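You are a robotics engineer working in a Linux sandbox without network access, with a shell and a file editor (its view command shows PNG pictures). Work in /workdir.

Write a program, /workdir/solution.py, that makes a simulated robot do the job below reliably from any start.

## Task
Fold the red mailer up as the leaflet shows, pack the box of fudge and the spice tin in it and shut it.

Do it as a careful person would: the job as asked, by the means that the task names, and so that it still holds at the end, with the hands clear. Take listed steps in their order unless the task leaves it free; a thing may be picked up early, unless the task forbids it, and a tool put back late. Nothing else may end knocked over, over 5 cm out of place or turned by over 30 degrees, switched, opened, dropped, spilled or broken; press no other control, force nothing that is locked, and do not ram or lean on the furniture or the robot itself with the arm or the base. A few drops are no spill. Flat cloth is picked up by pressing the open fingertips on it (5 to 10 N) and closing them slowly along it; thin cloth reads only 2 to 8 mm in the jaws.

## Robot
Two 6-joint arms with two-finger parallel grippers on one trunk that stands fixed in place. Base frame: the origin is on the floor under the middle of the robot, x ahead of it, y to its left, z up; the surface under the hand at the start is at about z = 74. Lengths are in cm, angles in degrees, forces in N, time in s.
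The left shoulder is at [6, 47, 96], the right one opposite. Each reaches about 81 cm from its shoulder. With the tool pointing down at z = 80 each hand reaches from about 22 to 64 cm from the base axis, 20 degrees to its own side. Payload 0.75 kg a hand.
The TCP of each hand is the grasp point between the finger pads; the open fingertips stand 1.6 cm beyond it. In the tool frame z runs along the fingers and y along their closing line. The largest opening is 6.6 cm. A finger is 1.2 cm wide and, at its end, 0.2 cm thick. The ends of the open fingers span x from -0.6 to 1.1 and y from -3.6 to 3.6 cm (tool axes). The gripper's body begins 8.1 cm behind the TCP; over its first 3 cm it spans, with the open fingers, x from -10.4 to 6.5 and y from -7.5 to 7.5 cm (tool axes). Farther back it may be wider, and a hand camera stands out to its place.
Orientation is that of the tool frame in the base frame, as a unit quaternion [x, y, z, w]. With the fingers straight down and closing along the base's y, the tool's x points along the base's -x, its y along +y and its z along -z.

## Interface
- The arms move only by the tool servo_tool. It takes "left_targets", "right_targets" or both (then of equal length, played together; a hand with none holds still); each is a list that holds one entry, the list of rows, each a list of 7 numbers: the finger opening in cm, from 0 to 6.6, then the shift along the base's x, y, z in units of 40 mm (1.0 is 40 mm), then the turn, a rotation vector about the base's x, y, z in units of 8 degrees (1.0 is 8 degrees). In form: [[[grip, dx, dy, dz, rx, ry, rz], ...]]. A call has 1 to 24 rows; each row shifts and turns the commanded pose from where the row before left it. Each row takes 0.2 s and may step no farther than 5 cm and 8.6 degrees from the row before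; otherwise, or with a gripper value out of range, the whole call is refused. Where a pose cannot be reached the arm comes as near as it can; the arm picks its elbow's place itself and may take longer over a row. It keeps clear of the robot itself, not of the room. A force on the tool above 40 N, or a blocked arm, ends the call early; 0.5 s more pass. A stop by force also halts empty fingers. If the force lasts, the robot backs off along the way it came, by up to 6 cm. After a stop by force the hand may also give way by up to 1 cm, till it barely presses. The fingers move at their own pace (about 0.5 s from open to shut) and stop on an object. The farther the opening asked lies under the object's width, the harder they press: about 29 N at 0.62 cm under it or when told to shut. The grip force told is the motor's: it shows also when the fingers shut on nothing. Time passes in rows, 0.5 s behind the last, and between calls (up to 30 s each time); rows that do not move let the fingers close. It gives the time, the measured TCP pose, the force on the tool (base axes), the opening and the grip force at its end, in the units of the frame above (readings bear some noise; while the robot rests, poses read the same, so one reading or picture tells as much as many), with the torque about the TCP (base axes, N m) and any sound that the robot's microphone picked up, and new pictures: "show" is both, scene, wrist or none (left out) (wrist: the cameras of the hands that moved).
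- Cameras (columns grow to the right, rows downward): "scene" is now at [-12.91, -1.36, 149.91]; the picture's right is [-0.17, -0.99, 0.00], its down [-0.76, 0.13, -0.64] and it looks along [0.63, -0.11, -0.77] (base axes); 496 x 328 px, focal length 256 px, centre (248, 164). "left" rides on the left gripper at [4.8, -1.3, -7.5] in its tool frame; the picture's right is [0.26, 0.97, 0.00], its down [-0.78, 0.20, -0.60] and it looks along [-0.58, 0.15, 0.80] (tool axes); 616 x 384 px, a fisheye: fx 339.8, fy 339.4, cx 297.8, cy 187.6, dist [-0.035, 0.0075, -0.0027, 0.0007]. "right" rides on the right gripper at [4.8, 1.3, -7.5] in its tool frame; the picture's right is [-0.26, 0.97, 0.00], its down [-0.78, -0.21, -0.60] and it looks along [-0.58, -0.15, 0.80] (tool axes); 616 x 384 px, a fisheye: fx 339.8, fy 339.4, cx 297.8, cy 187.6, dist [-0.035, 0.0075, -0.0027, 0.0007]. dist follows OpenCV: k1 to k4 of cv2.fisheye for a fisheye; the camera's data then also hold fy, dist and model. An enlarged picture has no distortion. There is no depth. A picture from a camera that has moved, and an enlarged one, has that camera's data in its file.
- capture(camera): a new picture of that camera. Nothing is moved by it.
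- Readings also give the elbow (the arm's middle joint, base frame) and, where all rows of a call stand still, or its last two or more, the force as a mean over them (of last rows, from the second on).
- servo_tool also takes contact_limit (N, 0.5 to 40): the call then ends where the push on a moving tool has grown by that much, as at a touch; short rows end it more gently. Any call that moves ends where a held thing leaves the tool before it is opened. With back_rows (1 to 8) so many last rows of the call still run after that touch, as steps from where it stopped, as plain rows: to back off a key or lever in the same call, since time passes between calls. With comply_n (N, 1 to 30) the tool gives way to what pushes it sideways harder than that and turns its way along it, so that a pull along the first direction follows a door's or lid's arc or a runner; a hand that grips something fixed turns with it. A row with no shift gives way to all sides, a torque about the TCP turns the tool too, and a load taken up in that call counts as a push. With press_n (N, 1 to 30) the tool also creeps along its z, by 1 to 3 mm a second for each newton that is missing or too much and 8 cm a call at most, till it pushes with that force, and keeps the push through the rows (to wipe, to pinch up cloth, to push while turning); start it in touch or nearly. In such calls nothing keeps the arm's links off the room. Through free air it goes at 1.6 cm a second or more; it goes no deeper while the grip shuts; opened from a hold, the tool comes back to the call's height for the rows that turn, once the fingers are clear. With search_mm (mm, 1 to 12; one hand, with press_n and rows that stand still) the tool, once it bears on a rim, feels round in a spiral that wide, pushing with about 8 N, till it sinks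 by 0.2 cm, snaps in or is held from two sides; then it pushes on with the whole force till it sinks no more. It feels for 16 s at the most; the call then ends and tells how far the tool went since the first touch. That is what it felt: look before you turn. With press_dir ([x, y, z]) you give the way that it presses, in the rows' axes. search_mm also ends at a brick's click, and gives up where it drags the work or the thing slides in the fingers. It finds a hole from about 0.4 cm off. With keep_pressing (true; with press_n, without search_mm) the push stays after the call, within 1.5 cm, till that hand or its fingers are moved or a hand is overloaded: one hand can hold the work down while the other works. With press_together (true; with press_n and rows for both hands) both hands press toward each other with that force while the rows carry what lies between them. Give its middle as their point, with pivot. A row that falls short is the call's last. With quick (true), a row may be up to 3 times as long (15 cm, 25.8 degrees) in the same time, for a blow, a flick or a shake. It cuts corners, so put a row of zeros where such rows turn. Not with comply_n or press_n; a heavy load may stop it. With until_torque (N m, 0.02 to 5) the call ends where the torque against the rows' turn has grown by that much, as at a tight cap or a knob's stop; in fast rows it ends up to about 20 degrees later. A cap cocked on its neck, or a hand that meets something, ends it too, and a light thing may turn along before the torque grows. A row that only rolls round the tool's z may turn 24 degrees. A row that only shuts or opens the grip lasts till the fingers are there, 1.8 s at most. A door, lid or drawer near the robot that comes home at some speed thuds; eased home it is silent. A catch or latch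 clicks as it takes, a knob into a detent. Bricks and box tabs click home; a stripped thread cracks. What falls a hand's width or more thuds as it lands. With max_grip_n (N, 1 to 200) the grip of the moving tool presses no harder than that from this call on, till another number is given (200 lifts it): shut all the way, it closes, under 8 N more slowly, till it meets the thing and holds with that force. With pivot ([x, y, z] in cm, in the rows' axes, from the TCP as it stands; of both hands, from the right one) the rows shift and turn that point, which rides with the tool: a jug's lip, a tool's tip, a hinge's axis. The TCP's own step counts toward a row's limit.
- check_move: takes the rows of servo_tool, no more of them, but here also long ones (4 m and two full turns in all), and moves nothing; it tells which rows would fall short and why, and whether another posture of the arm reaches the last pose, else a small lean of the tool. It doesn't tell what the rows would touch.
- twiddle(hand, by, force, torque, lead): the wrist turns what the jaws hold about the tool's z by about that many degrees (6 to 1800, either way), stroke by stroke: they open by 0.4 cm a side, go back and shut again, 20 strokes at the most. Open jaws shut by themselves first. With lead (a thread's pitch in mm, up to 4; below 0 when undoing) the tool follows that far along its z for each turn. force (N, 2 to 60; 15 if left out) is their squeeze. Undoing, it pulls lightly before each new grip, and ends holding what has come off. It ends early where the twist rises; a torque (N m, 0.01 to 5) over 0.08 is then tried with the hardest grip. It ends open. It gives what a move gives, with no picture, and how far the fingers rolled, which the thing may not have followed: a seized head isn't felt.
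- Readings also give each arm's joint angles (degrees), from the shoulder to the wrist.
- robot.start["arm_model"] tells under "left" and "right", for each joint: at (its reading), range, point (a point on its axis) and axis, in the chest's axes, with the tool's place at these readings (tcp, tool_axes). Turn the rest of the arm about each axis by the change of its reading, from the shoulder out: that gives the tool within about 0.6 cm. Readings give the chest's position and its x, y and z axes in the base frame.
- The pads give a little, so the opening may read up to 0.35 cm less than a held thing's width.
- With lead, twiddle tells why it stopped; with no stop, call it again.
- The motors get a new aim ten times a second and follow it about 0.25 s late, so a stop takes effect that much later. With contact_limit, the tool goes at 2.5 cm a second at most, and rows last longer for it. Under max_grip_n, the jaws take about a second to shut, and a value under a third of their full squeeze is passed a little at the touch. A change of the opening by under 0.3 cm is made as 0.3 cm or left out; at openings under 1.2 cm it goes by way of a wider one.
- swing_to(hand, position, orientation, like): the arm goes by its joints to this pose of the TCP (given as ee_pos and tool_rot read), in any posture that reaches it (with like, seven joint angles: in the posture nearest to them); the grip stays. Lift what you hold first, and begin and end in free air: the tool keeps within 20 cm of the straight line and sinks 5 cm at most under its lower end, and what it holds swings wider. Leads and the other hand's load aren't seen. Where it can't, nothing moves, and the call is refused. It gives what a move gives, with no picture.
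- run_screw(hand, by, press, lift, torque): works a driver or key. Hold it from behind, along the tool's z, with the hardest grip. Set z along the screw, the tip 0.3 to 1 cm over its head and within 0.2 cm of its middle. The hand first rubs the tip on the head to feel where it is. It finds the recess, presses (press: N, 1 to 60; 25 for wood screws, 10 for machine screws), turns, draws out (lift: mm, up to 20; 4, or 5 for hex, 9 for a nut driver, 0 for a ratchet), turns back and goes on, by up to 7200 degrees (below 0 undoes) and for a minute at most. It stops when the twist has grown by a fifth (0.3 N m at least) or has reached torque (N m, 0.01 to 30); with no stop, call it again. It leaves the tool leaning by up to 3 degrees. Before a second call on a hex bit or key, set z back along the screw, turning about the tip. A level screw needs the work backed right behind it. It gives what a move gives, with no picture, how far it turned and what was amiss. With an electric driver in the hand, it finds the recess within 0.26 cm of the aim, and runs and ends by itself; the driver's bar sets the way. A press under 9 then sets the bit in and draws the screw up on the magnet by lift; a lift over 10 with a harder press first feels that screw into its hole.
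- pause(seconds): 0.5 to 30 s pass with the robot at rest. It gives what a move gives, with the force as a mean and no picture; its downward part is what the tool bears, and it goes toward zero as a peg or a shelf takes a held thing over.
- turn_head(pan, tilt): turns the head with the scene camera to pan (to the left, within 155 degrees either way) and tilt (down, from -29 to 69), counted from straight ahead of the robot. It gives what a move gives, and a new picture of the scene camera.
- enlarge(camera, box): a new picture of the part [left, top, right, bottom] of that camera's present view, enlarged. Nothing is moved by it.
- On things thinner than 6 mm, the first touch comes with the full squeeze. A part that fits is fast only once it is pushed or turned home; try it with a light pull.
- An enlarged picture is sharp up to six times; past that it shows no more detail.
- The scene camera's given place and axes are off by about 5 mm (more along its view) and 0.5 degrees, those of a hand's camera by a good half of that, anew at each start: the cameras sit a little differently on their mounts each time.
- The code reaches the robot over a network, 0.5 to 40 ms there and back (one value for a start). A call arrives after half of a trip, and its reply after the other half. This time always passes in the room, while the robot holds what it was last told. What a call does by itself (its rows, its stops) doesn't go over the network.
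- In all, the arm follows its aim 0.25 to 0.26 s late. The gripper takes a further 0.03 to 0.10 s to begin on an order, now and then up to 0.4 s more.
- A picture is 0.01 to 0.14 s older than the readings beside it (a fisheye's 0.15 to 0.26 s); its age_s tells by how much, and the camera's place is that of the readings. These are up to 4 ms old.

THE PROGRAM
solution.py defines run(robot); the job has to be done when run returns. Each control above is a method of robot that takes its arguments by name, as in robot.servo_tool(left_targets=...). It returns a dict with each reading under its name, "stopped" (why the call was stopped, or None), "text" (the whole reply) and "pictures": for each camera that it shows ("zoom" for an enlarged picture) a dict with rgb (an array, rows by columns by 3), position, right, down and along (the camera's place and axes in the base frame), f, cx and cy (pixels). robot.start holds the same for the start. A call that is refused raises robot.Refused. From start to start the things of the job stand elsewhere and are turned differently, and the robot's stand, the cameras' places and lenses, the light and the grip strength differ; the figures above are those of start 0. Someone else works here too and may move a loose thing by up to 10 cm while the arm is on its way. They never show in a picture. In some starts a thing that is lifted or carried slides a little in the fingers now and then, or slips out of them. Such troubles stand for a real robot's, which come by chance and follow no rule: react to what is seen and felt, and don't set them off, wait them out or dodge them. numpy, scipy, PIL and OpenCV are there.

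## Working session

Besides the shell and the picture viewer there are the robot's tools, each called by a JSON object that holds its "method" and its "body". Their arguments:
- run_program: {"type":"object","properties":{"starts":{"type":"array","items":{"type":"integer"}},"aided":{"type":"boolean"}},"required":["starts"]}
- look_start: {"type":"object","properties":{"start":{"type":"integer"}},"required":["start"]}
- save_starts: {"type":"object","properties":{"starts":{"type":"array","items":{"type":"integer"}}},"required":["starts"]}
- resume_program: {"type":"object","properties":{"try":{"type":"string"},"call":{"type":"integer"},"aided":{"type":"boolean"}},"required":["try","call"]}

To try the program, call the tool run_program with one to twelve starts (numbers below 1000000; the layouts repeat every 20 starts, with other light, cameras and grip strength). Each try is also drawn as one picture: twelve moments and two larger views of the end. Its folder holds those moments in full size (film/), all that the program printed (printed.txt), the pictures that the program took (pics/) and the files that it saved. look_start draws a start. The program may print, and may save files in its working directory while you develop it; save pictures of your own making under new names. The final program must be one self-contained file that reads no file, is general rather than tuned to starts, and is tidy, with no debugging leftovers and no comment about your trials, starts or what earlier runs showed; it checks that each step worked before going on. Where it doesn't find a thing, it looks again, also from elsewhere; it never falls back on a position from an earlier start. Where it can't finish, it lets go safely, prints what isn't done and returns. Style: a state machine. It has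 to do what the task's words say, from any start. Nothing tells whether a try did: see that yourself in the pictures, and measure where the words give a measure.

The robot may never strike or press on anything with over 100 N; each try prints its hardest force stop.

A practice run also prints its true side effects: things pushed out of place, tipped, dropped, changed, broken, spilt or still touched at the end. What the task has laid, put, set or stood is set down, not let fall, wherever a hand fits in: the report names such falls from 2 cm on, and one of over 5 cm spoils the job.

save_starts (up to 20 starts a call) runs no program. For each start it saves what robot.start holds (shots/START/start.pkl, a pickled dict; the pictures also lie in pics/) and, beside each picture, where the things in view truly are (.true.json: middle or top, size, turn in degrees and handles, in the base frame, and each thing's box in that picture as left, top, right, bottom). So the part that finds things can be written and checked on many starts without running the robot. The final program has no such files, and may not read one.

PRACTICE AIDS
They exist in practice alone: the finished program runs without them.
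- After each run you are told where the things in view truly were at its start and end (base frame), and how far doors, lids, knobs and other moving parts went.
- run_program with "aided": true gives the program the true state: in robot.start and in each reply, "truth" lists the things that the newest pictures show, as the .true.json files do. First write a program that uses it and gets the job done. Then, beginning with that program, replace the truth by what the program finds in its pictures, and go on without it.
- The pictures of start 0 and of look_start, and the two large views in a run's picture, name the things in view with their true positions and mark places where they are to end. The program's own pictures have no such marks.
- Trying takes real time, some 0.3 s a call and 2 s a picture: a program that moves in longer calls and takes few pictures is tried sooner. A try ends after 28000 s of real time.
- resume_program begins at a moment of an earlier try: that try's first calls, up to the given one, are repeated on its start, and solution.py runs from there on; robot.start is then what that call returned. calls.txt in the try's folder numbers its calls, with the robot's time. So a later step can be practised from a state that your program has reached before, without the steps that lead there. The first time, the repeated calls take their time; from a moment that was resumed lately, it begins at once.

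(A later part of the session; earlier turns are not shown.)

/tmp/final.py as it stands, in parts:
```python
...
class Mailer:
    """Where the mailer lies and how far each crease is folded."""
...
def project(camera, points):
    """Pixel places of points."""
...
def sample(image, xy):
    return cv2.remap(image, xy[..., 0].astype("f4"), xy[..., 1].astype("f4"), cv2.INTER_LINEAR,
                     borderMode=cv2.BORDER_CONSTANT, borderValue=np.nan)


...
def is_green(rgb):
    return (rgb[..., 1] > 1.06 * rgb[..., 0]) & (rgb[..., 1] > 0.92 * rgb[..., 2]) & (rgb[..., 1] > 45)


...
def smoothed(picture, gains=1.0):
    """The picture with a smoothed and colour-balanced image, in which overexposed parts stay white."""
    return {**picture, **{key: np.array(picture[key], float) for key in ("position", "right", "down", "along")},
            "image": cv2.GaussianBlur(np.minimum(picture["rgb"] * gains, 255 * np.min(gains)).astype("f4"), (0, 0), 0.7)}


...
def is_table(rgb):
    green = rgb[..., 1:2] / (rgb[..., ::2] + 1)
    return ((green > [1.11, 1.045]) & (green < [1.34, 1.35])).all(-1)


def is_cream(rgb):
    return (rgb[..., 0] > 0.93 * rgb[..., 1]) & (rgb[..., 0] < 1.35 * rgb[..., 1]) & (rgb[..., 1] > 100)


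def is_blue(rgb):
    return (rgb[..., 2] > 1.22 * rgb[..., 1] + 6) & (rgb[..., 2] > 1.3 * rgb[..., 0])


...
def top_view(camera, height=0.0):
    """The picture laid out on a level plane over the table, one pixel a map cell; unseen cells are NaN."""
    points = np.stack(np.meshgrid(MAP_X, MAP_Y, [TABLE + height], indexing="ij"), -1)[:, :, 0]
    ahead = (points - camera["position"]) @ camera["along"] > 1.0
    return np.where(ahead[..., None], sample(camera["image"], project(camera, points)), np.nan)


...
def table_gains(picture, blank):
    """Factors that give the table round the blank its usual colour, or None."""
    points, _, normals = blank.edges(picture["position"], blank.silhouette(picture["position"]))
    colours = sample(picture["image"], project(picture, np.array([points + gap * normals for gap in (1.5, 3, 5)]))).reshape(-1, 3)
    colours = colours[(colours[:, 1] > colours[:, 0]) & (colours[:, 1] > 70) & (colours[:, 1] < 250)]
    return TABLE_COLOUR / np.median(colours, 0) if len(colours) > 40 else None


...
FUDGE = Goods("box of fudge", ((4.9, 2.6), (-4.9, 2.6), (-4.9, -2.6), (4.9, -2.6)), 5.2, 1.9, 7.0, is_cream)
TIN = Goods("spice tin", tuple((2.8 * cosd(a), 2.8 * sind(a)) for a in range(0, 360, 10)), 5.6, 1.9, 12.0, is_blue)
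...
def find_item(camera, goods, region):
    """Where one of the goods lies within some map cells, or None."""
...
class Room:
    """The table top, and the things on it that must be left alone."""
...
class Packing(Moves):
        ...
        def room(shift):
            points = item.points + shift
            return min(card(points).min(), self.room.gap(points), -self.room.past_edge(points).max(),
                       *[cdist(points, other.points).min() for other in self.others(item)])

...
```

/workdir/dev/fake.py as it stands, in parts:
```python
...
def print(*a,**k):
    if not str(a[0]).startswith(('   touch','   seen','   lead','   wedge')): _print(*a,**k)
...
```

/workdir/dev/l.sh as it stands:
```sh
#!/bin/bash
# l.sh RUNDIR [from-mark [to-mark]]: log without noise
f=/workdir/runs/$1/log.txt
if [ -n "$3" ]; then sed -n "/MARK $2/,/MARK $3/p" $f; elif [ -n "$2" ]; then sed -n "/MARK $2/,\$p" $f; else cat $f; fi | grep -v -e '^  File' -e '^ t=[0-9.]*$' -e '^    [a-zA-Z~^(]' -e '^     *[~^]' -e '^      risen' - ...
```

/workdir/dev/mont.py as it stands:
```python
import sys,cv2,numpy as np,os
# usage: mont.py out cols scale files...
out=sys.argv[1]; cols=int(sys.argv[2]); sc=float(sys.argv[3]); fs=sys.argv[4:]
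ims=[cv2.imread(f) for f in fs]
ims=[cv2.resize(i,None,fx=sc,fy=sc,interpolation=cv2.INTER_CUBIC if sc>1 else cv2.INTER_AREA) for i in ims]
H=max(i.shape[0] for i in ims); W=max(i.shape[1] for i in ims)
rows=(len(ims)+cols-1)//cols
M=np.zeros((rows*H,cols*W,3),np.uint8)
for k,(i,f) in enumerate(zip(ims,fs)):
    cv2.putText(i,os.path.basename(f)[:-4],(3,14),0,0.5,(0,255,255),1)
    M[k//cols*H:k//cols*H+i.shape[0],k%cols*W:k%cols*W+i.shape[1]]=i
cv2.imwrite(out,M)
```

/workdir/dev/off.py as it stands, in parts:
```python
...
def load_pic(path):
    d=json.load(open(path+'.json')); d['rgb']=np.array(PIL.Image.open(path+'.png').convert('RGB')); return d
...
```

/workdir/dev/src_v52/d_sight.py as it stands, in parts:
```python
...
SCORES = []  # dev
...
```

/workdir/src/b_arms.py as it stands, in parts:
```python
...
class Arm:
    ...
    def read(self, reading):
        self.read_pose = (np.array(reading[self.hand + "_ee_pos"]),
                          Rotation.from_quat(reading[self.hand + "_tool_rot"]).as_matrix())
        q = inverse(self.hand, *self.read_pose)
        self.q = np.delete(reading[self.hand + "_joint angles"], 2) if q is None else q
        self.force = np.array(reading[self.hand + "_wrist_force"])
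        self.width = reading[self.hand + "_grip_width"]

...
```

{"method": "save_starts", "body": {"starts": [260,261,262,263,264,265,266,267,268,269,270,271,272,273,274,275,276,277,278,279]}}

```text
shots/260: start.pkl, pics/000_scene.true.json, pics/000_right.true.json, pics/000_left.true.json
shots/261: start.pkl, pics/000_scene.true.json, pics/000_right.true.json, pics/000_left.true.json
shots/262: start.pkl, pics/000_scene.true.json, pics/000_right.true.json, pics/000_left.true.json
shots/263: start.pkl, pics/000_scene.true.json, pics/000_right.true.json, pics/000_left.true.json
shots/264: start.pkl, pics/000_scene.true.json, pics/000_right.true.json, pics/000_left.true.json
shots/265: start.pkl, pics/000_scene.true.json, pics/000_right.true.json, pics/000_left.true.json
shots/266: start.pkl, pics/000_scene.true.json, pics/000_right.true.json, pics/000_left.true.json
shots/267: start.pkl, pics/000_scene.true.json, pics/000_right.true.json, pics/000_left.true.json
shots/268: start.pkl, pics/000_scene.true.json, pics/000_right.true.json, pics/000_left.true.json
shots/269: start.pkl, pics/000_scene.true.json, pics/000_right.true.json, pics/000_left.true.json
shots/270: start.pkl, pics/000_scene.true.json, pics/000_right.true.json, pics/000_left.true.json
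shots/271: start.pkl, pics/000_scene.true.json, pics/000_right.true.json, pics/000_left.true.json
shots/272: start.pkl, pics/000_scene.true.json, pics/000_right.true.json, pics/000_left.true.json
shots/273: start.pkl, pics/000_scene.true.json, pics/000_right.true.json, pics/000_left.true.json
shots/274: start.pkl, pics/000_scene.true.json, pics/000_right.true.json, pics/000_left.true.json
shots/275: start.pkl, pics/000_scene.true.json, pics/000_right.true.json, pics/000_left.true.json
shots/276: start.pkl, pics/000_scene.true.json, pics/000_right.true.json, pics/000_left.true.json
shots/277: start.pkl, pics/000_scene.true.json, pics/000_right.true.json, pics/000_left.true.json
shots/278: start.pkl, pics/000_scene.true.json, pics/000_right.true.json, pics/000_left.true.json
shots/279: start.pkl, pics/000_scene.true.json, pics/000_right.true.json, pics/000_left.true.json
```

{"method": "save_starts", "body": {"starts": [280,281,282,283,284,285,286,287,288,289,290,291,292,293,294,295,296,297,156,159]}}

```text
shots/280: start.pkl, pics/000_scene.true.json, pics/000_right.true.json, pics/000_left.true.json
shots/281: start.pkl, pics/000_scene.true.json, pics/000_right.true.json, pics/000_left.true.json
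shots/282: start.pkl, pics/000_scene.true.json, pics/000_right.true.json, pics/000_left.true.json
shots/283: start.pkl, pics/000_scene.true.json, pics/000_right.true.json, pics/000_left.true.json
shots/284: start.pkl, pics/000_scene.true.json, pics/000_right.true.json, pics/000_left.true.json
shots/285: start.pkl, pics/000_scene.true.json, pics/000_right.true.json, pics/000_left.true.json
shots/286: start.pkl, pics/000_scene.true.json, pics/000_right.true.json, pics/000_left.true.json
shots/287: start.pkl, pics/000_scene.true.json, pics/000_right.true.json, pics/000_left.true.json
shots/288: start.pkl, pics/000_scene.true.json, pics/000_right.true.json, pics/000_left.true.json
shots/289: start.pkl, pics/000_scene.true.json, pics/000_right.true.json, pics/000_left.true.json
shots/290: start.pkl, pics/000_scene.true.json, pics/000_right.true.json, pics/000_left.true.json
shots/291: start.pkl, pics/000_scene.true.json, pics/000_right.true.json, pics/000_left.true.json
shots/292: start.pkl, pics/000_scene.true.json, pics/000_right.true.json, pics/000_left.true.json
shots/293: start.pkl, pics/000_scene.true.json, pics/000_right.true.json, pics/000_left.true.json
shots/294: start.pkl, pics/000_scene.true.json, pics/000_right.true.json, pics/000_left.true.json
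shots/295: start.pkl, pics/000_scene.true.json, pics/000_right.true.json, pics/000_left.true.json
shots/296: start.pkl, pics/000_scene.true.json, pics/000_right.true.json, pics/000_left.true.json
shots/297: start.pkl, pics/000_scene.true.json, pics/000_right.true.json, pics/000_left.true.json
shots/156: start.pkl, pics/000_scene.true.json, pics/000_right.true.json, pics/000_left.true.json
shots/159: start.pkl, pics/000_scene.true.json, pics/000_right.true.json, pics/000_left.true.json
```

```bash
cd /workdir; ls runs/053_start156/pics | head -60 | tr '\n' ' '; echo; ls runs/053_start159/pics | head -30 | tr '\n' ' '; cat shots/200/pics/000_scene.true.json | head -c 1500
```

```text
000_left.json 000_left.png 000_right.json 000_right.png 000_scene.json 000_scene.png 001_scene.json 001_scene.png 002_left.json 002_left.png 002_right.json 002_right.png 003_left.json 003_left.png 003_right.json 003_right.png 005_left.json 005_left.png 005_right.json 005_right.png 006_left.json 006_left.png 006_right.json 006_right.png 008_left.json 008_left.png 008_right.json 008_right.png 011_zoom.json 011_zoom.png 012_scene.json 012_scene.png 014_zoom.json 014_zoom.png 016_zoom.json 016_zoom.png 017_left.json 017_left.png 018_right.json 018_right.png 019_zoom.json 019_zoom.png 022_left.json 022_left.png 023_right.json 023_right.png 031_zoom.json 031_zoom.png 033_scene.json 033_scene.png 034_left.json 034_left.png 034_right.json 034_right.png 035_left.json 035_left.png 035_right.json 035_right.png 037_left.json 037_left.png 
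000_left.json 000_left.png 000_right.json 000_right.png 000_scene.json 000_scene.png 001_scene.json 001_scene.png 003_left.json 003_left.png 003_right.json 003_right.png 005_left.json 005_left.png 005_right.json 005_right.png 006_left.json 006_left.png 006_right.json 006_right.png 008_left.json 008_left.png 008_right.json 008_right.png 009_left.json 009_left.png 009_right.json 009_right.png 012_zoom.json 012_zoom.png {"time_s": 0.0, "things": [{"name": "red mailer", "centre": [37.1, 13.8, 74.1], "size": [17.6, 10.8, 0.3], "yaw": -60.0, "tilt": 0, "foot_top_z": [74.0, 74.3], "box": [161, 201, 209, 242]}, {"name": "box of fudge", "centre": [46.4, -17.6, 74.9], "size": [9.8, 5.2, 1.9], "yaw": 20.0, "tilt": 0, "foot_top_z": [74.0, 75.9], "box": [239, 180, 258, 199]}, {"name": "red mailer inside", "top": [37.4, 14.0, 74.3], "size": [13.2, 8.1], "yaw": -60.0}, {"name": "spice tin", "centre": [61.3, -19.2, 74.9], "size": [5.6, 5.6, 1.9], "yaw": -130.0, "tilt": 0, "foot_top_z": [74.0, 75.9], "box": [239, 164, 249, 173]}, {"name": "red mailer front wall", "centre": [29.6, 9.5, 74.1], "moves": "turns", "axis": [-0.5, 0.87, 0.0], "pivot": [32.4, 11.1, 74.1], "now": 0.0, "shut_open": [90.0, 0.0], "box": [174, 216, 217, 253]}, {"name": "red mailer left front ear", "centre": [24.3, 19.0, 74.1], "handles": [[23.7, 20.7, 74.1]], "moves": "turns", "axis": [0.87, 0.5, 0.0], "pivot": [25.3, 16.8, 74.1], "now": -0.0, "shut_open": [90.0, 0.0], "box": [164, 242, 182, 258]}, {"name": "red mailer left outer wall", "centre": [31.1, 24.3, 74.1], "moves": "turns", "axis": [0.87, 0.5, 0.0], "pivot": [32.7, 21.4, 74.1], "now": -0.0, "shut_open": [90.0, 0.0], "box": [146, 225, 173, 254]}, {"name": "red mailer right front ear", "centre": [35.1, 0.1, 74.1], "handles": [[36.3, -1.3, 74.1]], "moves": "turns",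 "axis": [-0.87, -0.5, 0.0], "pivot": [33.7, 2.1, 74.1], "now": -0.0, "shut_open": [90.0, 0.0], "box": [209, 210, 2
```

```bash
cd /workdir; cat > /tmp/m1.py <<'E'
import cv2,numpy as np,sys
ns=[156,159]+list(range(200,298))
for part in range(2):
    ims=[]
    for n in ns[part*50:part*50+50]:
        im=cv2.imread(f'/workdir/shots/{n}/pics/000_scene.png')[110:300,90:340].copy()
        im=cv2.resize(im,None,fx=0.8,fy=0.8,interpolation=cv2.INTER_AREA)
        cv2.putText(im,str(n),(2,14),0,0.5,(0,255,255),1); ims.append(im)
    while len(ims)%8: ims.append(np.zeros_like(ims[0]))
    cv2.imwrite(f'/tmp/l{part}.png',np.vstack([np.hstack(ims[i:i+8]) for i in range(0,len(ims),8)]))
E
python3 /tmp/m1.py
```

```text
(no output)
```

View /tmp/l0.png

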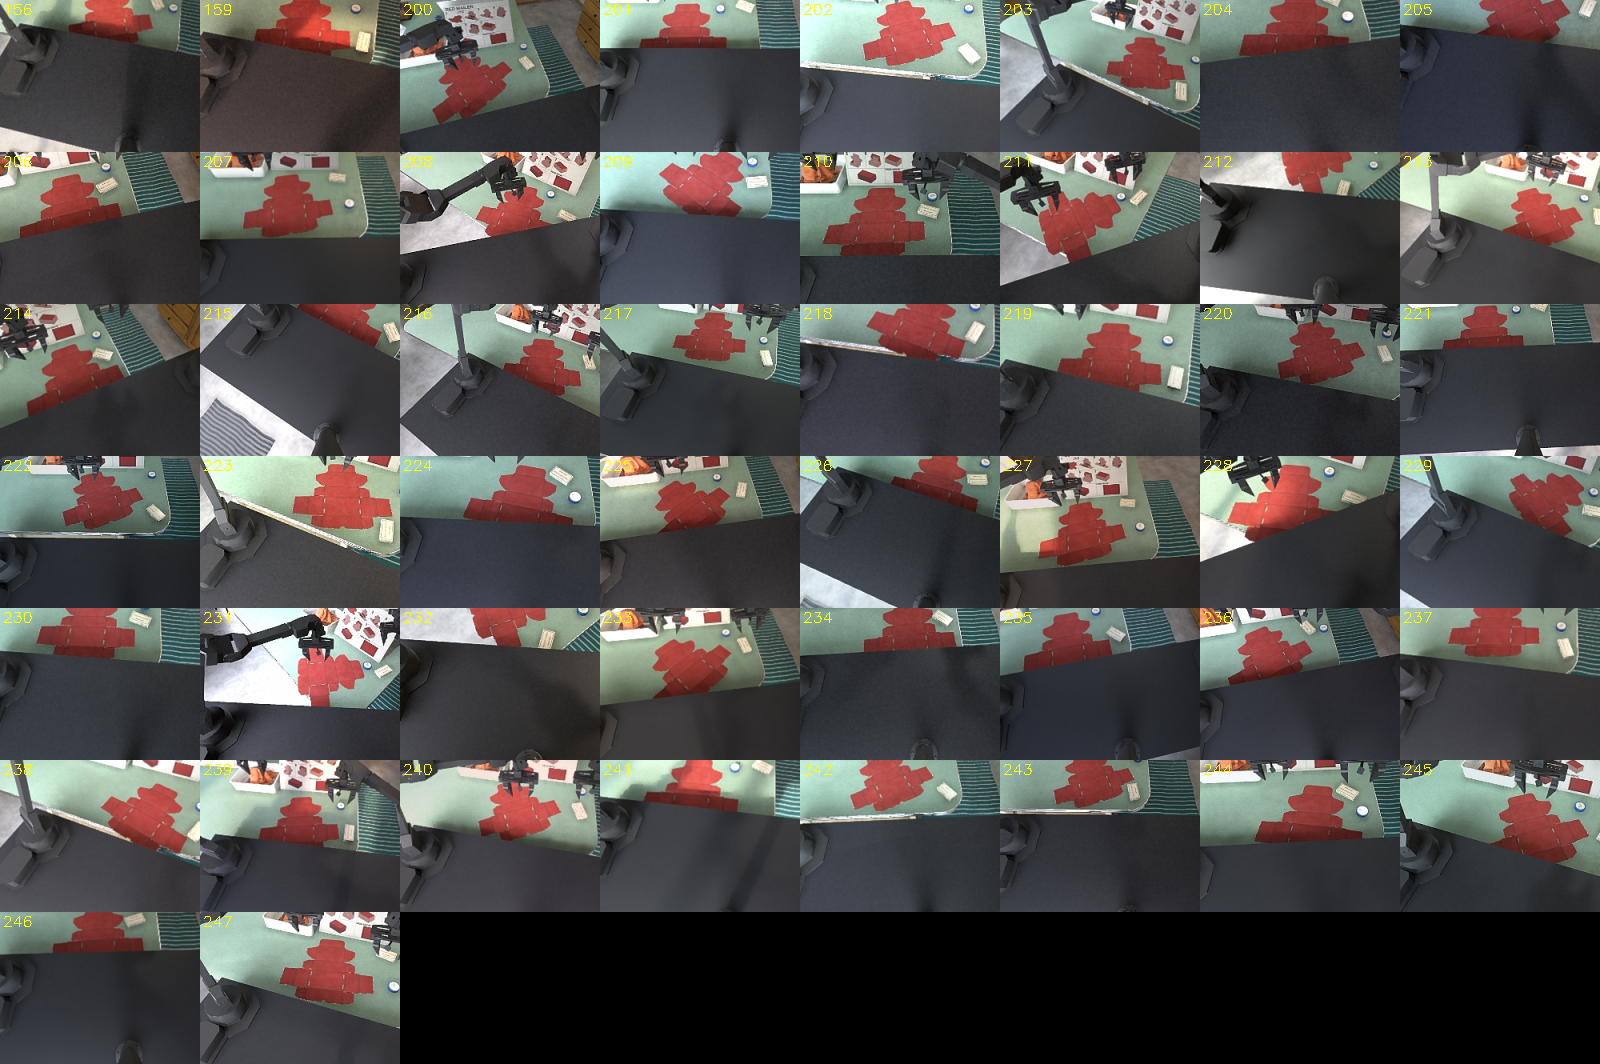

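View /tmp/l1.png

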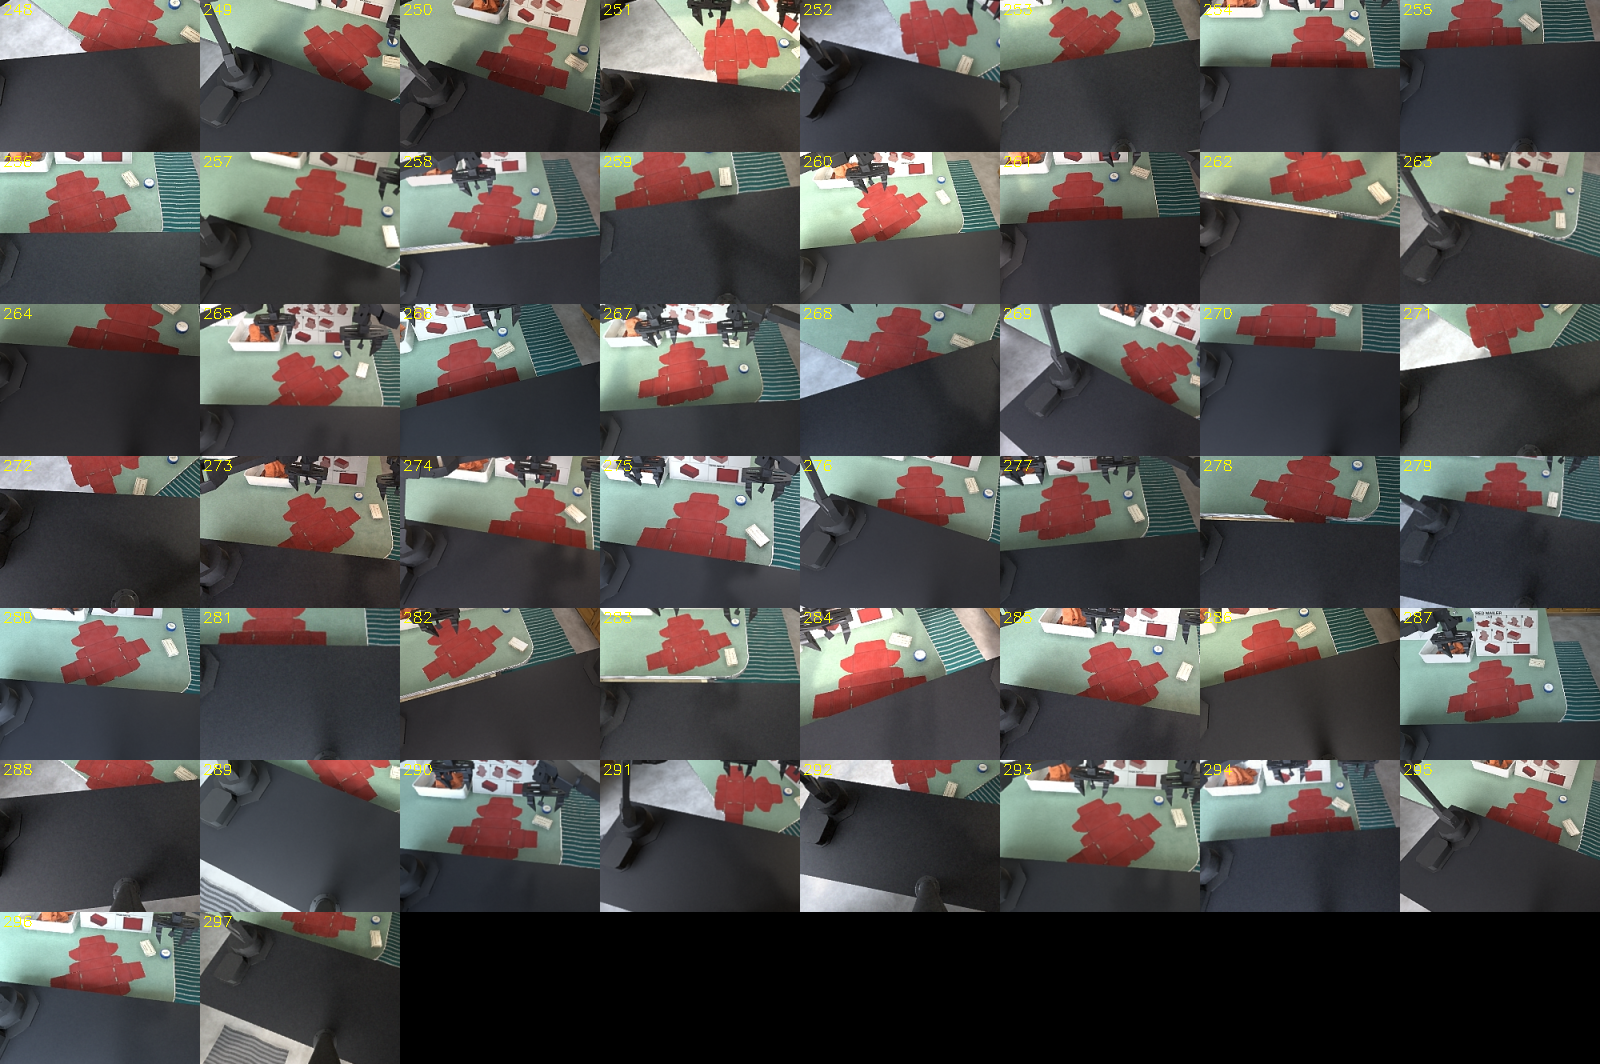

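```bash
cd /workdir; cat src/j_pack.py
```

```text
# --------------------------------------------------------------------------
# Picking the goods up and setting them down
# --------------------------------------------------------------------------
Grasp = namedtuple("Grasp", "hand item pitch")
Load = namedtuple("Load", "hand held home")
PACKING_ROLL = -100.0
RAISED = {hand: moved(pose, [2.0, 20.0 * MIRROR[hand], 8.0]) for hand, pose in ASIDE.items()}
LOOKING_IN = {hand: (np.array([47.0, -25.0 * s, 96.0]), hand_frame([0, 0, 0], [1, 0, 0], [0, -s, 0]), OPEN) for hand, s in MIRROR.items()}


def holding(held, goal, unpitch=0.0):
    """The hand's pose that brings a held item to a goal."""
    R = goal.R @ rot_y(unpitch) @ held.R.T
    return goal.p - R @ held.p, R, SHUT


def from_shoulder(hand, point):
    return np.linalg.norm((point - SHOULDER[hand])[..., :2], axis=-1)


def fingers_on(hand, point, turn):
    """Fingertips on a point, leaning toward the shoulder as far as the distance asks for."""
    back = toward_shoulder(hand, point)
    lean, camera = np.interp(from_shoulder(hand, point), [58, 63, 67.5, 70, 72.5], [0, 17, 32, 41, 50]), rot_z(turn) @ back
    return tips_at(point, hand_frame(lean * back, np.cross(UP, camera), camera), 1.0)


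class Packing(Moves):
    """Moves on the fudge and the tin."""

    def __init__(self, rig):
        super().__init__(rig)
        self.items, self.packed, self.load = {}, set(), None

    def others(self, item):
        return [other for goods, other in self.items.items() if goods is not item.goods]

    def sight(self, goods, near, radius):
        """Look for one of the goods round a point with the scene camera."""
        camera = self.eyes.zoom(np.array([*near[:2], TABLE]), radius + 6)
        item = find_item(camera, goods, disc(near, radius))
        return item and (fit_item(camera, item, [0.8, 0.8, 0, 0, 0, 8]) or item)

    def search(self, wanted):
        """Search the table for some goods with the scene camera, the hands aside, and then with the hands' cameras."""
        for poses, cameras in ((ASIDE, ["scene"]), (RAISED, ["scene", *HANDS]), (LOOKING_IN, HANDS)):
            self.travel(poses)
            for name in cameras:
                camera = self.eyes.zoom(np.array([38.0, 0.0, TABLE]), 42) if name == "scene" else self.eyes.hand(name)
                for goods in wanted:
                    item = find_item(camera, goods, self.room.top)
                    item = item and (self.sight(goods, item.p, 5.0) or (item if name in HANDS else None))
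                    print("   search", name, goods.name, item and (f1(item.p), f1(item.yaw)))  # dev
                    if item:
                        self.items[goods] = item
                wanted = [goods for goods in wanted if goods not in self.items]
                if not wanted:
                    return
        raise Trouble("did not find the " + " or the ".join(goods.name for goods in wanted))

    def find_goods(self):
        """Search for the goods whose place is unknown or is seen to be bare."""
        view = self.eyes.scene()
        self.items = {goods: item for goods, item in self.items.items()
                      if is_green(sample(view["image"], project(view, (item.points + item.p) / 2))).mean() < 0.6}
        missing = [goods for goods in PACKED if goods not in self.items and goods not in self.packed]
        if missing:
            self.withdraw(*HANDS)
            self.search(missing)

    def sight_from(self, hand, item, radius):
        """Look for an item with a hand's camera, which also tells the hand's height; the item's turn changes as little as it can."""
        camera = self.eyes.hand(hand)
        seen = fit_item(camera, find_item(camera, item.goods, disc(item.p, radius)) or item, [0.8, 0.8, 0.6, 0, 0, 8])
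        if seen is None or np.linalg.norm((seen.p - item.p)[:2]) > 2.0:
            raise Trouble(f"the {item.goods.name} is not where it was")
        self.rig[hand].base[2] += np.clip(item.p[2] - seen.p[2], -0.5, 0.5)
        print("   height corrected by", f1(item.p[2] - seen.p[2], 2))  # dev
        return Item.lying(item.goods, *seen.p[:2], item.yaw + (wrap(seen.yaw - item.yaw, 180) if item.goods is FUDGE else 0))

    def finger_room(self, hand, item, pitch, mailer=None):
        """How far a hand that takes an item keeps from everything else; below 0 where it cannot reach."""
        pose = grasp_at(item, pitch)
        if not self.rig[hand].can_reach([pose, moved(pose, 4 * UP), moved(pose, 9 * UP)], 4):
            return -1.0
        return min([(mailer or self.mailer).clearance([pose, moved(pose, 5 * UP)]) - 1.0, self.room.gap(hand_cloud(pose)) - 0.5]
                   + [distance_to_hand(other.points, pose) for other in self.others(item)])

    def plan_grasp(self, item, hands=HANDS, pitches=(PITCH, 20.0, 27.0, 33.0, 38.0), mailer=None):
        """The best way to take an item, which is turned to suit it, or None."""
        options = []
        for hand in hands:
            for turn in range(0, 360, 180 if item.goods is FUDGE else 15):
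                turned = item.changed(np.array([0, 0, 0, 0, 0, turn]))
                for pitch in pitches:
                    room = self.finger_room(hand, turned, pitch, mailer)
                    if room > 0.3:
                        q = self.rig[hand].joints(*grasp_at(turned, pitch)[:2])
                        merit = min(room, 2.0) + min(joint_margin(q), 30) / 20 - pitch / 7 - abs(q[5] - PACKING_ROLL) / 110
                        options.append((merit, Grasp(hand, turned, pitch)))
                        break
        return max(options, key=lambda option: option[0])[1] if options else None

    def lies_safely(self, item, keep_out, margin):
        """Whether an item would lie well on the table, clear of the other one and of some map cells."""
        points = item.points
        return (self.room.past_edge(points).max() < -2.0 and self.room.gap(points) > 2.5 and keep_out(points).min() > margin
                and all(cdist(points, other.points).min() > 3.5 for other in self.others(item)))

    def find_spot(self, grasp, taker, pitches, keep_out, margin):
        """The nearest place to set a grasped item down from which the hand `taker` can take it again, or None."""
        hand, item, pitch = grasp
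        start = self.rig[hand].joints(*grasp_at(item, pitch)[:2])

        def twist(placed):
            q = self.rig[hand].joints(*grasp_at(placed, pitch)[:2])
            return np.inf if q is None else np.abs(q - start).max()

        spots = np.stack(np.meshgrid(MAP_X[::4], MAP_Y[::4], [TABLE]), -1).reshape(-1, 3)
        spots = spots[(self.room.past_edge(spots) < -4.5) & (from_shoulder(hand, spots) < 60) & (from_shoulder(taker, spots) < 59)]
        for spot in sorted(spots, key=lambda spot: np.linalg.norm(spot - item.p)):
            away = np.degrees(np.arctan2(*(spot - SHOULDER[hand])[1::-1]))
            for placed in sorted((Item.lying(item.goods, *spot[:2], away + turn) for turn in range(-60, 61, 30)), key=twist):
                if self.lies_safely(placed, keep_out, margin) and self.finger_room(hand, placed, pitch) > 1.5 and self.plan_grasp(placed, [taker], pitches):
                    return placed
        return None

    def holds(self, hand, goods):
        return abs(self.rig[hand].width - goods.width + 0.1) < 0.5

    def pick(self, grasp):
        """Take an item off the table; its place is forgotten until it is set down."""
        hand, item, pitch = grasp
        rig, arm = self.rig, self.rig[hand]
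        del self.items[item.goods]
        self.withdraw(OTHER[hand])
        self.come_down({hand: grasp_at(item, pitch)}, above=5.5)
        for radius in (6.0, 1.5, 1.5):
            item = self.sight_from(hand, item, radius)
            off = grasp_at(item, pitch)[0] - arm.pose[0]
            print("   seen", f1(item.p, 2), f1(item.yaw), "off", f1(off, 2))  # dev
            if radius < 2 and abs(off @ item.R[:, 1]) < 0.25:
                break
            rig.line(hand, moved(grasp_at(item, pitch), 2.6 * UP), free=True, settle=1)
        rig.line(hand, moved(grasp_at(item, pitch), 0.5 * UP), step=0.5, free=True)
        self.push_down(hand, 3)
        self.note("on table")
        if arm.tips[2] > TABLE + 1.3:
            raise Trouble(f"a finger came down on the {item.goods.name}")
        for force in (6, 9):
            if arm.tips[2] > TABLE + 0.45:
                self.push_down(hand, force)
                self.note("pushed on")
        rig.line(hand, moved(arm.pose, 0.25 * UP), free=True)
        rig.follow({hand: [moved(arm.target, 0, SHUT)]}, settle=8, max_grip_n=item.goods.squeeze)
        self.note("gripped")
        if not self.holds(hand, item.goods):
            raise Trouble(f"the fingers missed the {item.goods.name}")
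        p, R, _ = arm.pose
        self.load = Load(hand, Item(item.goods, [(item.p - p) @ R[:, 0], 0.0, PAD[2]], R.T @ item.R), item)
        rig.line(hand, moved(arm.target, 1.5 * UP), moved(arm.target, 3.2 * UP), free=True, carrying=True)

    def check_load(self):
        if not self.holds(self.load.hand, self.load.held.goods):
            raise Trouble(f"the {self.load.held.goods.name} slipped out of the fingers")

    def see_load(self):
        """Find how the carried item sits in the fingers, with the hand's camera."""
        hand, held, _ = self.load
        self.check_load()
        seen = fit_item(in_axes(self.eyes.hand(hand), *self.rig[hand].pose[:2]), held, [0.7, 0.1, 0.3, 1.0, 7.0, 1.5])
        print("   in hand", f1(held.p, 2), "->", seen and (f1(seen.p, 2), f1(to_rotvec(held.R.T @ seen.R))))  # dev
        self.load = self.load._replace(held=seen or held)

    def bear(self, pose):
        """Carry the load to a pose of the hand."""
        hand, held, _ = self.load
        self.rig.follow({hand: self.route(hand, pose, held=held)}, free=True, carrying=True)
        self.check_load()

    def set_down(self, *way):
        """Lower the load along some poses and then till it rests, and let go."""
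        hand, arm = self.load.hand, self.rig[self.load.hand]
        if way:
            self.rig.line(hand, *way, step=0.6, carrying=True)
        self.push_down(hand, 3, rows=6 if way else 24)
        self.note("set down")
        self.load = None
        self.open_fingers(hand, min(OPEN, arm.width + 0.6))

    def lay_down(self, spot):
        """Carry the load low over the table and leave it at a spot."""
        hand, pose = self.load.hand, holding(self.load.held, spot)
        self.bear(moved(pose, 3.4 * UP))
        self.set_down(moved(pose, 0.6 * UP))
        self.items[spot.goods] = spot
        self.let_go(hand, OPEN)
        self.note("transferred")

    def put_back(self):
        """Leave what is still carried where it was taken from, or failing that right below the hand."""
        hand, held, home = self.load
        try:
            self.check_load()
            if self.mailer.clearance([self.rig[hand].pose]) < 3.0:
                self.rise(hand, height=82.0, carrying=True)
            self.lay_down(home)
        except Trouble:
            if self.load and self.holds(hand, held.goods):
                self.set_down()
        self.load = None

    def drawing_way(self, item, step):
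        """A hand and its way with the fingertips on an item that is drawn by a step, or None."""
        for inward in (0.0, 0.8, 1.6):
            for hand in sorted(HANDS, key=lambda hand: from_shoulder(hand, item.p)):
                first = item.p + inward * toward_shoulder(hand, item.p) + (item.goods.height / 2 + 0.3) * UP
                for turn in (0, 45, -45, 90, -90):
                    way = [fingers_on(hand, first + f * step, turn) for f in np.linspace(0, 1, 2 + int(np.linalg.norm(step) / 0.5))]
                    keys = [*way[::4], way[-1], moved(way[0], 7 * UP), moved(way[-1], 7 * UP)]
                    if (self.rig[hand].can_reach(keys, 0.5) and self.mailer.clearance(keys) > 1.0
                            and min(self.room.gap(hand_cloud(pose)) for pose in keys) > 0.5):
                        return hand, way
        return None

    def plan_draw(self, item):
        """A hand and a way that draw an item over free table to where it can be taken, or None."""
        card = Distances(footprint(self.mailer.corners()))

        def room(shift):
            points = item.points + shift
            return min(card(points).min(), self.room.gap(points), -self.room.past_edge(points).max(),
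                       *[cdist(points, other.points).min() for other in self.others(item)])

        for length in (5.0, 8.0, 11.0, 14.0):
            for step in sorted((length * rot_z(a)[:, 0] for a in range(0, 360, 20)), key=lambda step: min(from_shoulder(hand, item.p + step) for hand in HANDS)):
                if (all(room(f * step) > min(1.0, room(0.0) - 0.3) for f in (0.25, 0.5, 0.75, 1.0))
                        and self.plan_grasp(Item(item.goods, item.p + 0.8 * step, item.R), pitches=(PITCH, 27.0))):
                    option = self.drawing_way(item, step)
                    if option:
                        return option
        return None

    def draw(self, item, hand, way):
        """Press the fingertips on an item's top, draw it along and look where it has got to."""
        rig, arm, force = self.rig, self.rig[hand], 0.6 * item.goods.squeeze
        del self.items[item.goods]
        self.withdraw(OTHER[hand])
        self.come_down({hand: way[0]}, above=0.6)
        self.push_down(hand, 3, rows=12)
        self.note("on top")
        if arm.tips[2] > TABLE + item.goods.height / 2:
            rig.follow({hand: [moved(pose, UP * (arm.pose[0] - way[0][0])[2]) for pose in way]}, settle=2, press_n=force, press_dir=[0.0, 0.0, -1.0])
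        self.note("drawn")
        self.withdraw(hand)
        self.search([item.goods])

    def move_box_from(self, item):
        """Take the box to the planned place that is farthest from an item."""
        stage = max(("pack left", "pack right"), key=lambda stage: np.linalg.norm(self.plan.places[stage].at(0, 0) - item.p))
        if self.mailer.angles["inner L"] < 80 or apart(self.mailer, self.plan.places[stage]) < 2.0:
            raise Trouble(f"the {item.goods.name} is out of reach")
        self.withdraw(*HANDS)
        self.move_box(stage)
        self.look(slack=1.5)

    def shift(self, item, keep_out):
        """One step toward having an item clear of some map cells and easy to take.

        It goes straight there or by way of the other hand; what cannot be taken is drawn, or the box is moved out of the way.
        """
        grasps = sorted(filter(None, (self.plan_grasp(item, [hand]) for hand in HANDS)), key=lambda grasp: grasp.pitch)
        card = Distances(footprint(self.mailer.corners()))
        options = [(grasp, grasp.hand, [PITCH], keep_out, 3.0) for grasp in grasps]
        options += [(grasp, OTHER[grasp.hand], [PITCH, 20.0], card, margin) for margin in (1.2, -np.inf) for grasp in grasps]
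        for grasp, *wish in options:
            spot = self.find_spot(grasp, *wish)
            if spot:
                print("   shift", item.goods.name, grasp.hand, grasp.pitch, f1(item.p), "to", f1(spot.p), f1(spot.yaw), "for", wish[0])  # dev
                self.pick(grasp)
                self.lay_down(spot)
                return
        option = self.plan_draw(item)
        if option:
            self.draw(item, *option)
        else:
            self.move_box_from(item)

    def box_for(self, hand):
        """The box as it has to lie for a hand to pack it."""
        goal = self.plan.places["pack " + hand]
        return self.mailer if self.plan.suits("pack " + hand, self.mailer) else Mailer(goal.x, goal.y, goal.yaw, self.mailer.angles)

    def packing_grasp(self, item):
        """A way to take an item for packing, if possible without moving the box; or None."""
        hands = sorted(HANDS, key=lambda hand: apart(self.box_for(hand), self.mailer))
        return next(filter(None, (self.plan_grasp(item, [hand], (PITCH, 20.0), self.box_for(hand)) for hand in hands)), None)

    def pack(self, grasp):
        """Take an item, lift it over the side wall and set it down in the box."""
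        hand, goods = grasp.hand, grasp.item.goods
        rig, arm, (U, V, _) = self.rig, self.rig[hand], self.mailer.axes.T
        self.pick(grasp)
        self.see_load()
        unpitch = next((a for a in (0, 5, 10, 15, 20, 25) for pose in [holding(self.load.held, packed(self.mailer, goods), a)]
                        if arm.can_reach([pose, moved(pose, 7 * UP)]) and pose[1][:, 2] @ V < sind(19)), 0)

        def over(back, height, u=PACKED[goods][0]):
            return moved(holding(self.load.held, packed(self.mailer, goods, back), unpitch), height * UP + (u - PACKED[goods][0]) * U)

        low, high = over(2.0, 3.0, 18 * MIRROR[hand]), over(2.0, 7.3, 16 * MIRROR[hand])
        self.bear(low if arm.can_reach([low]) else high)
        rig.line(hand, high, over(2.0, 7.3), step=2.0, free=True, carrying=True)
        self.look(hand, loose={"lid": 4, "back": 1.5})
        self.see_load()
        self.set_down(over(0.0, 7.3), over(0.0, 0.3))
        rig.line(hand, moved(arm.pose, -2.8 * arm.pose[1][:, 2]), free=True)
        self.note("let go")
        if goods is TIN:
            self.draw_tin(hand, -1.5 * U)
        rig.line(hand, moved(arm.pose, 1.5 * UP), moved(arm.pose, 6.0 * UP - 0.5 * V), free=True)
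        self.note("packed")

    def draw_tin(self, hand, step):
        """From just over the packed tin: draw it up to the fudge with shut fingertips, out of the way of the lid's wing."""
        rig, arm = self.rig, self.rig[hand]
        over = tips_at(self.mailer.at(*PACKED[TIN][:2], CARD + TIN.height + 0.7), arm.pose[1])
        rig.line(hand, over, settle=3, free=True)
        self.push_down(hand, 3)
        self.note("on tin")
        rig.follow({hand: through([arm.pose, moved(arm.pose, step)], 0.3)}, settle=2, press_n=6, press_dir=[0.0, 0.0, -1.0])
        self.note("tin drawn")

    def seen_in_box(self, goods):
        """Whether something pale lies on an item's half of the red floor."""
        m, side = self.mailer, np.sign(PACKED[goods][0])
        camera = self.eyes.zoom(m.at(0, 0, 3), 12)
        rgb = sample(camera["image"], project(camera, [[m.at(side * u, v, 2.2) for u in np.arange(0.8, 7, 0.4)] for v in np.arange(-1.5, 4.5, 0.4)]))
        print("   pale", f1(np.mean(rgb[..., 1] > 0.52 * rgb[..., 0]), 2))  # dev
        return np.mean(rgb[..., 1] > 0.52 * rgb[..., 0]) > 0.2
```

```bash
cd /workdir; python3 dev/mont.py /tmp/m.png 3 1.0 runs/053_start156/pics/012_scene.png runs/053_start156/pics/011_zoom.png runs/053_start156/pics/018_right.png runs/053_start159/pics/001_scene.png runs/053_start159/pics/012_zoom.png runs/053_start159/pics/005_right.png; W=200 dev/l.sh 053_start156 | head -30
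```

```text
   calibration {'left': np.int64(4), 'right': np.int64(5), 'scene': np.int64(1)}
   search scene box of fudge None
   search scene spice tin None
   search scene box of fudge None
   search scene spice tin None
   search left box of fudge None
   search left spice tin None
   search right box of fudge ('(54.5 17.0 75.0)', '(88.0)')
   search right spice tin None
   search left spice tin None
   search right spice tin None
Trouble at 'find the mailer and the goods': did not find the spice tin.
   at _survey2 > survey > search
trouble t=29.2 | l (46.86 25.12 20.68) F(-3 2 -0) g6.60 | r (47.02 -25.21 20.44) F(-4 -2 1) g6.60 || dge=(51.1, -2.8, 74.9, -153, 0) || tin=(48.5, -12.3, 74.9, -79, 0) || M=(29.9, 19.6, 74.1, -69, 0)
   look  29.33 19.79 -68.8 moved -0.01 -0.01 -0.0 n=[236]  ERR -0.57 0.19 0.2 
#### MARK survey t 41.5 call 27 wall 90 cpu 4 (29.3 19.8 -68.8)
   calibration {'left': np.int64(5), 'right': np.int64(5), 'scene': np.int64(1)}
   search scene box of fudge None
   search scene spice tin None
   search scene box of fudge None
   search scene spice tin None
   search left box of fudge None
   search left spice tin None
   search right box of fudge None
   search right spice tin None
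   search left box of fudge None
   search left spice tin None
   search right box of fudge None
   search right spice tin None
Trouble at 'find the mailer and the goods': did not find the box of fudge or the spice tin.
```

View /tmp/m.png

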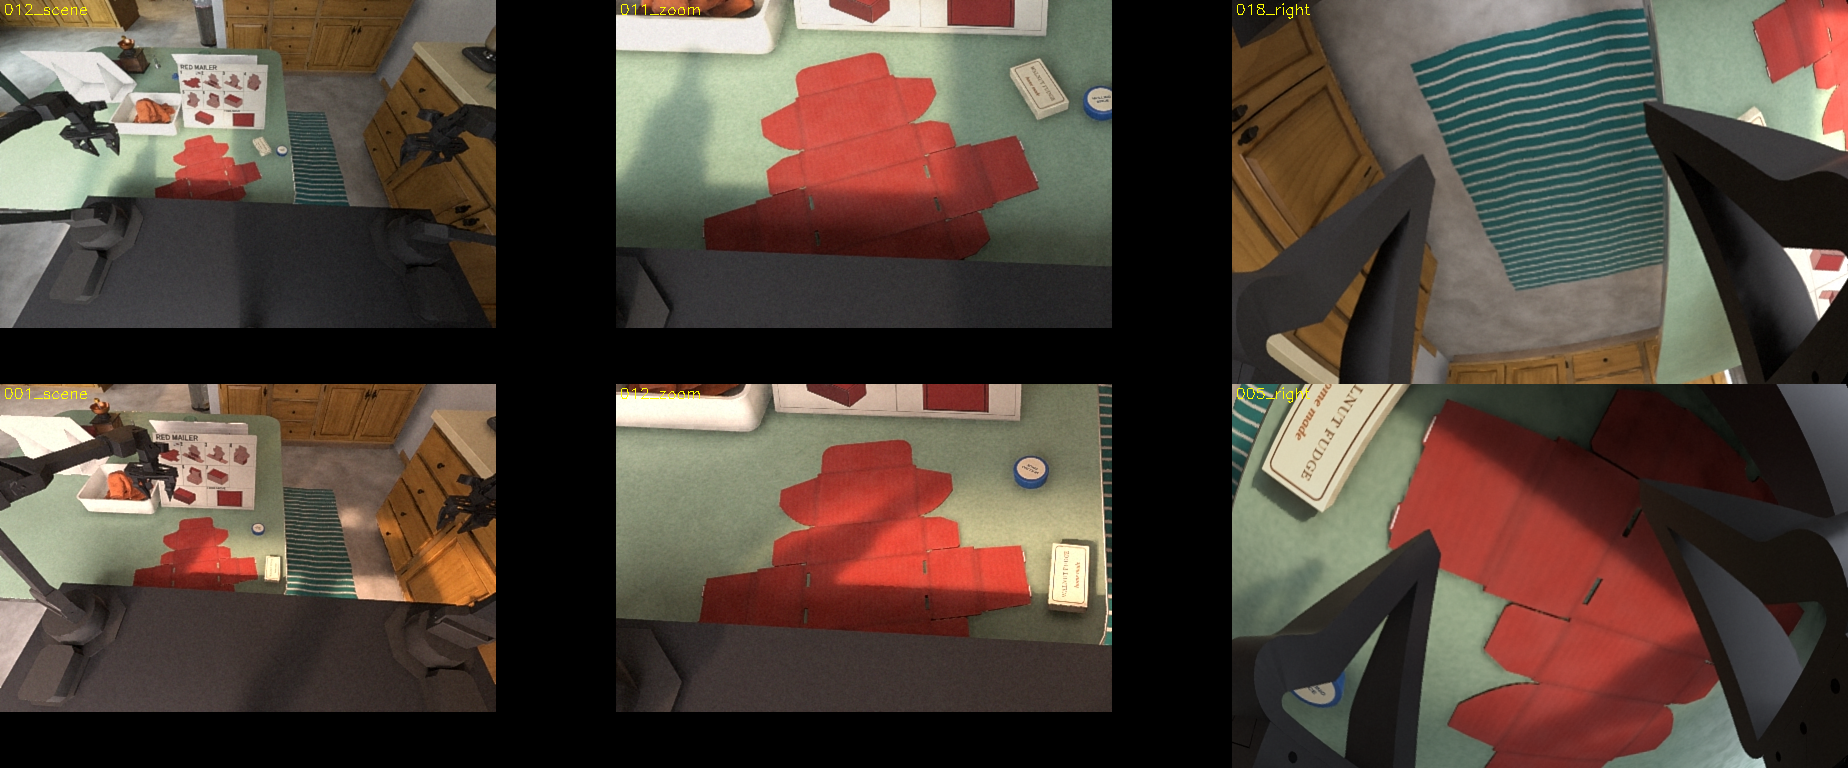

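```bash
cd /workdir; cat > /tmp/d156.py <<'E'
exec(open('/workdir/dev/off.py').read())
P='/workdir/runs/053_start156/pics/'
m=Mailer(29.33,19.79,-68.8)
z=smoothed(load_pic(P+'011_zoom')); g=table_gains(z,m); print('gains',g)
cam=smoothed(load_pic(P+'012_scene'),g); room=Room(cam,m)
v=top_view(cam)
def u8(v): return np.nan_to_num(v).clip(0,255).astype(np.uint8)[::-1,::-1,::-1]
ims=[u8(v),u8(np.dstack([is_table(v)*255.,room.top*255.,is_green(v)*255.]))]
c=smoothed(load_pic(P+'014_zoom'),g); v=top_view(c,1.3); ims+=[u8(v),u8(np.dstack([is_cream(v)*255.,is_green(v)*255.,is_blue(v)*255.]))]
for G in (FUDGE,TIN):
    print(find_item(c,G,room.top), SCORES[-1], find_item(c,G,np.ones_like(room.top)),SCORES[-1])
for p in ((51,-3),(48.5,-12),(42,-5),(45,5),(45,30),(30,0),(25,40)):
    print(p, sample(c['image'],project(c,np.array([[[*p,75.5]]])))[0,0])
cv2.imwrite('/tmp/m.png',cv2.resize(np.vstack([np.hstack(ims[:2]),np.hstack(ims[2:])]),None,fx=2.4,fy=2.4,interpolation=cv2.INTER_NEAREST))
E
python3 /tmp/d156.py
```

```text
gains [0.81 0.91 1.01]
None (0.01636955514550209, np.float64(61.5), np.float64(46.0), 16.0) <__main__.Item object at 0x7fb959c06060> (1.2907090187072754, np.float64(52.0), np.float64(-3.0), 24.0)
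None (0.0, np.float64(10.0), np.float64(-55.0), 0.0) <__main__.Item object at 0x7fb959fe6c30> (0.8186333179473877, np.float64(48.5), np.float64(-12.5), 0.0)
(51, -3) [162.98 167.21 161.12]
(48.5, -12) [159.63 167.51 164.26]
(42, -5) [ 92.49 119.83 114.11]
(45, 5) [ 99.48 128.17 120.76]
(45, 30) [174.36  76.58  71.76]
(30, 0) [73.32 95.26 90.29]
(25, 40) [55.53 21.79 20.27]
```

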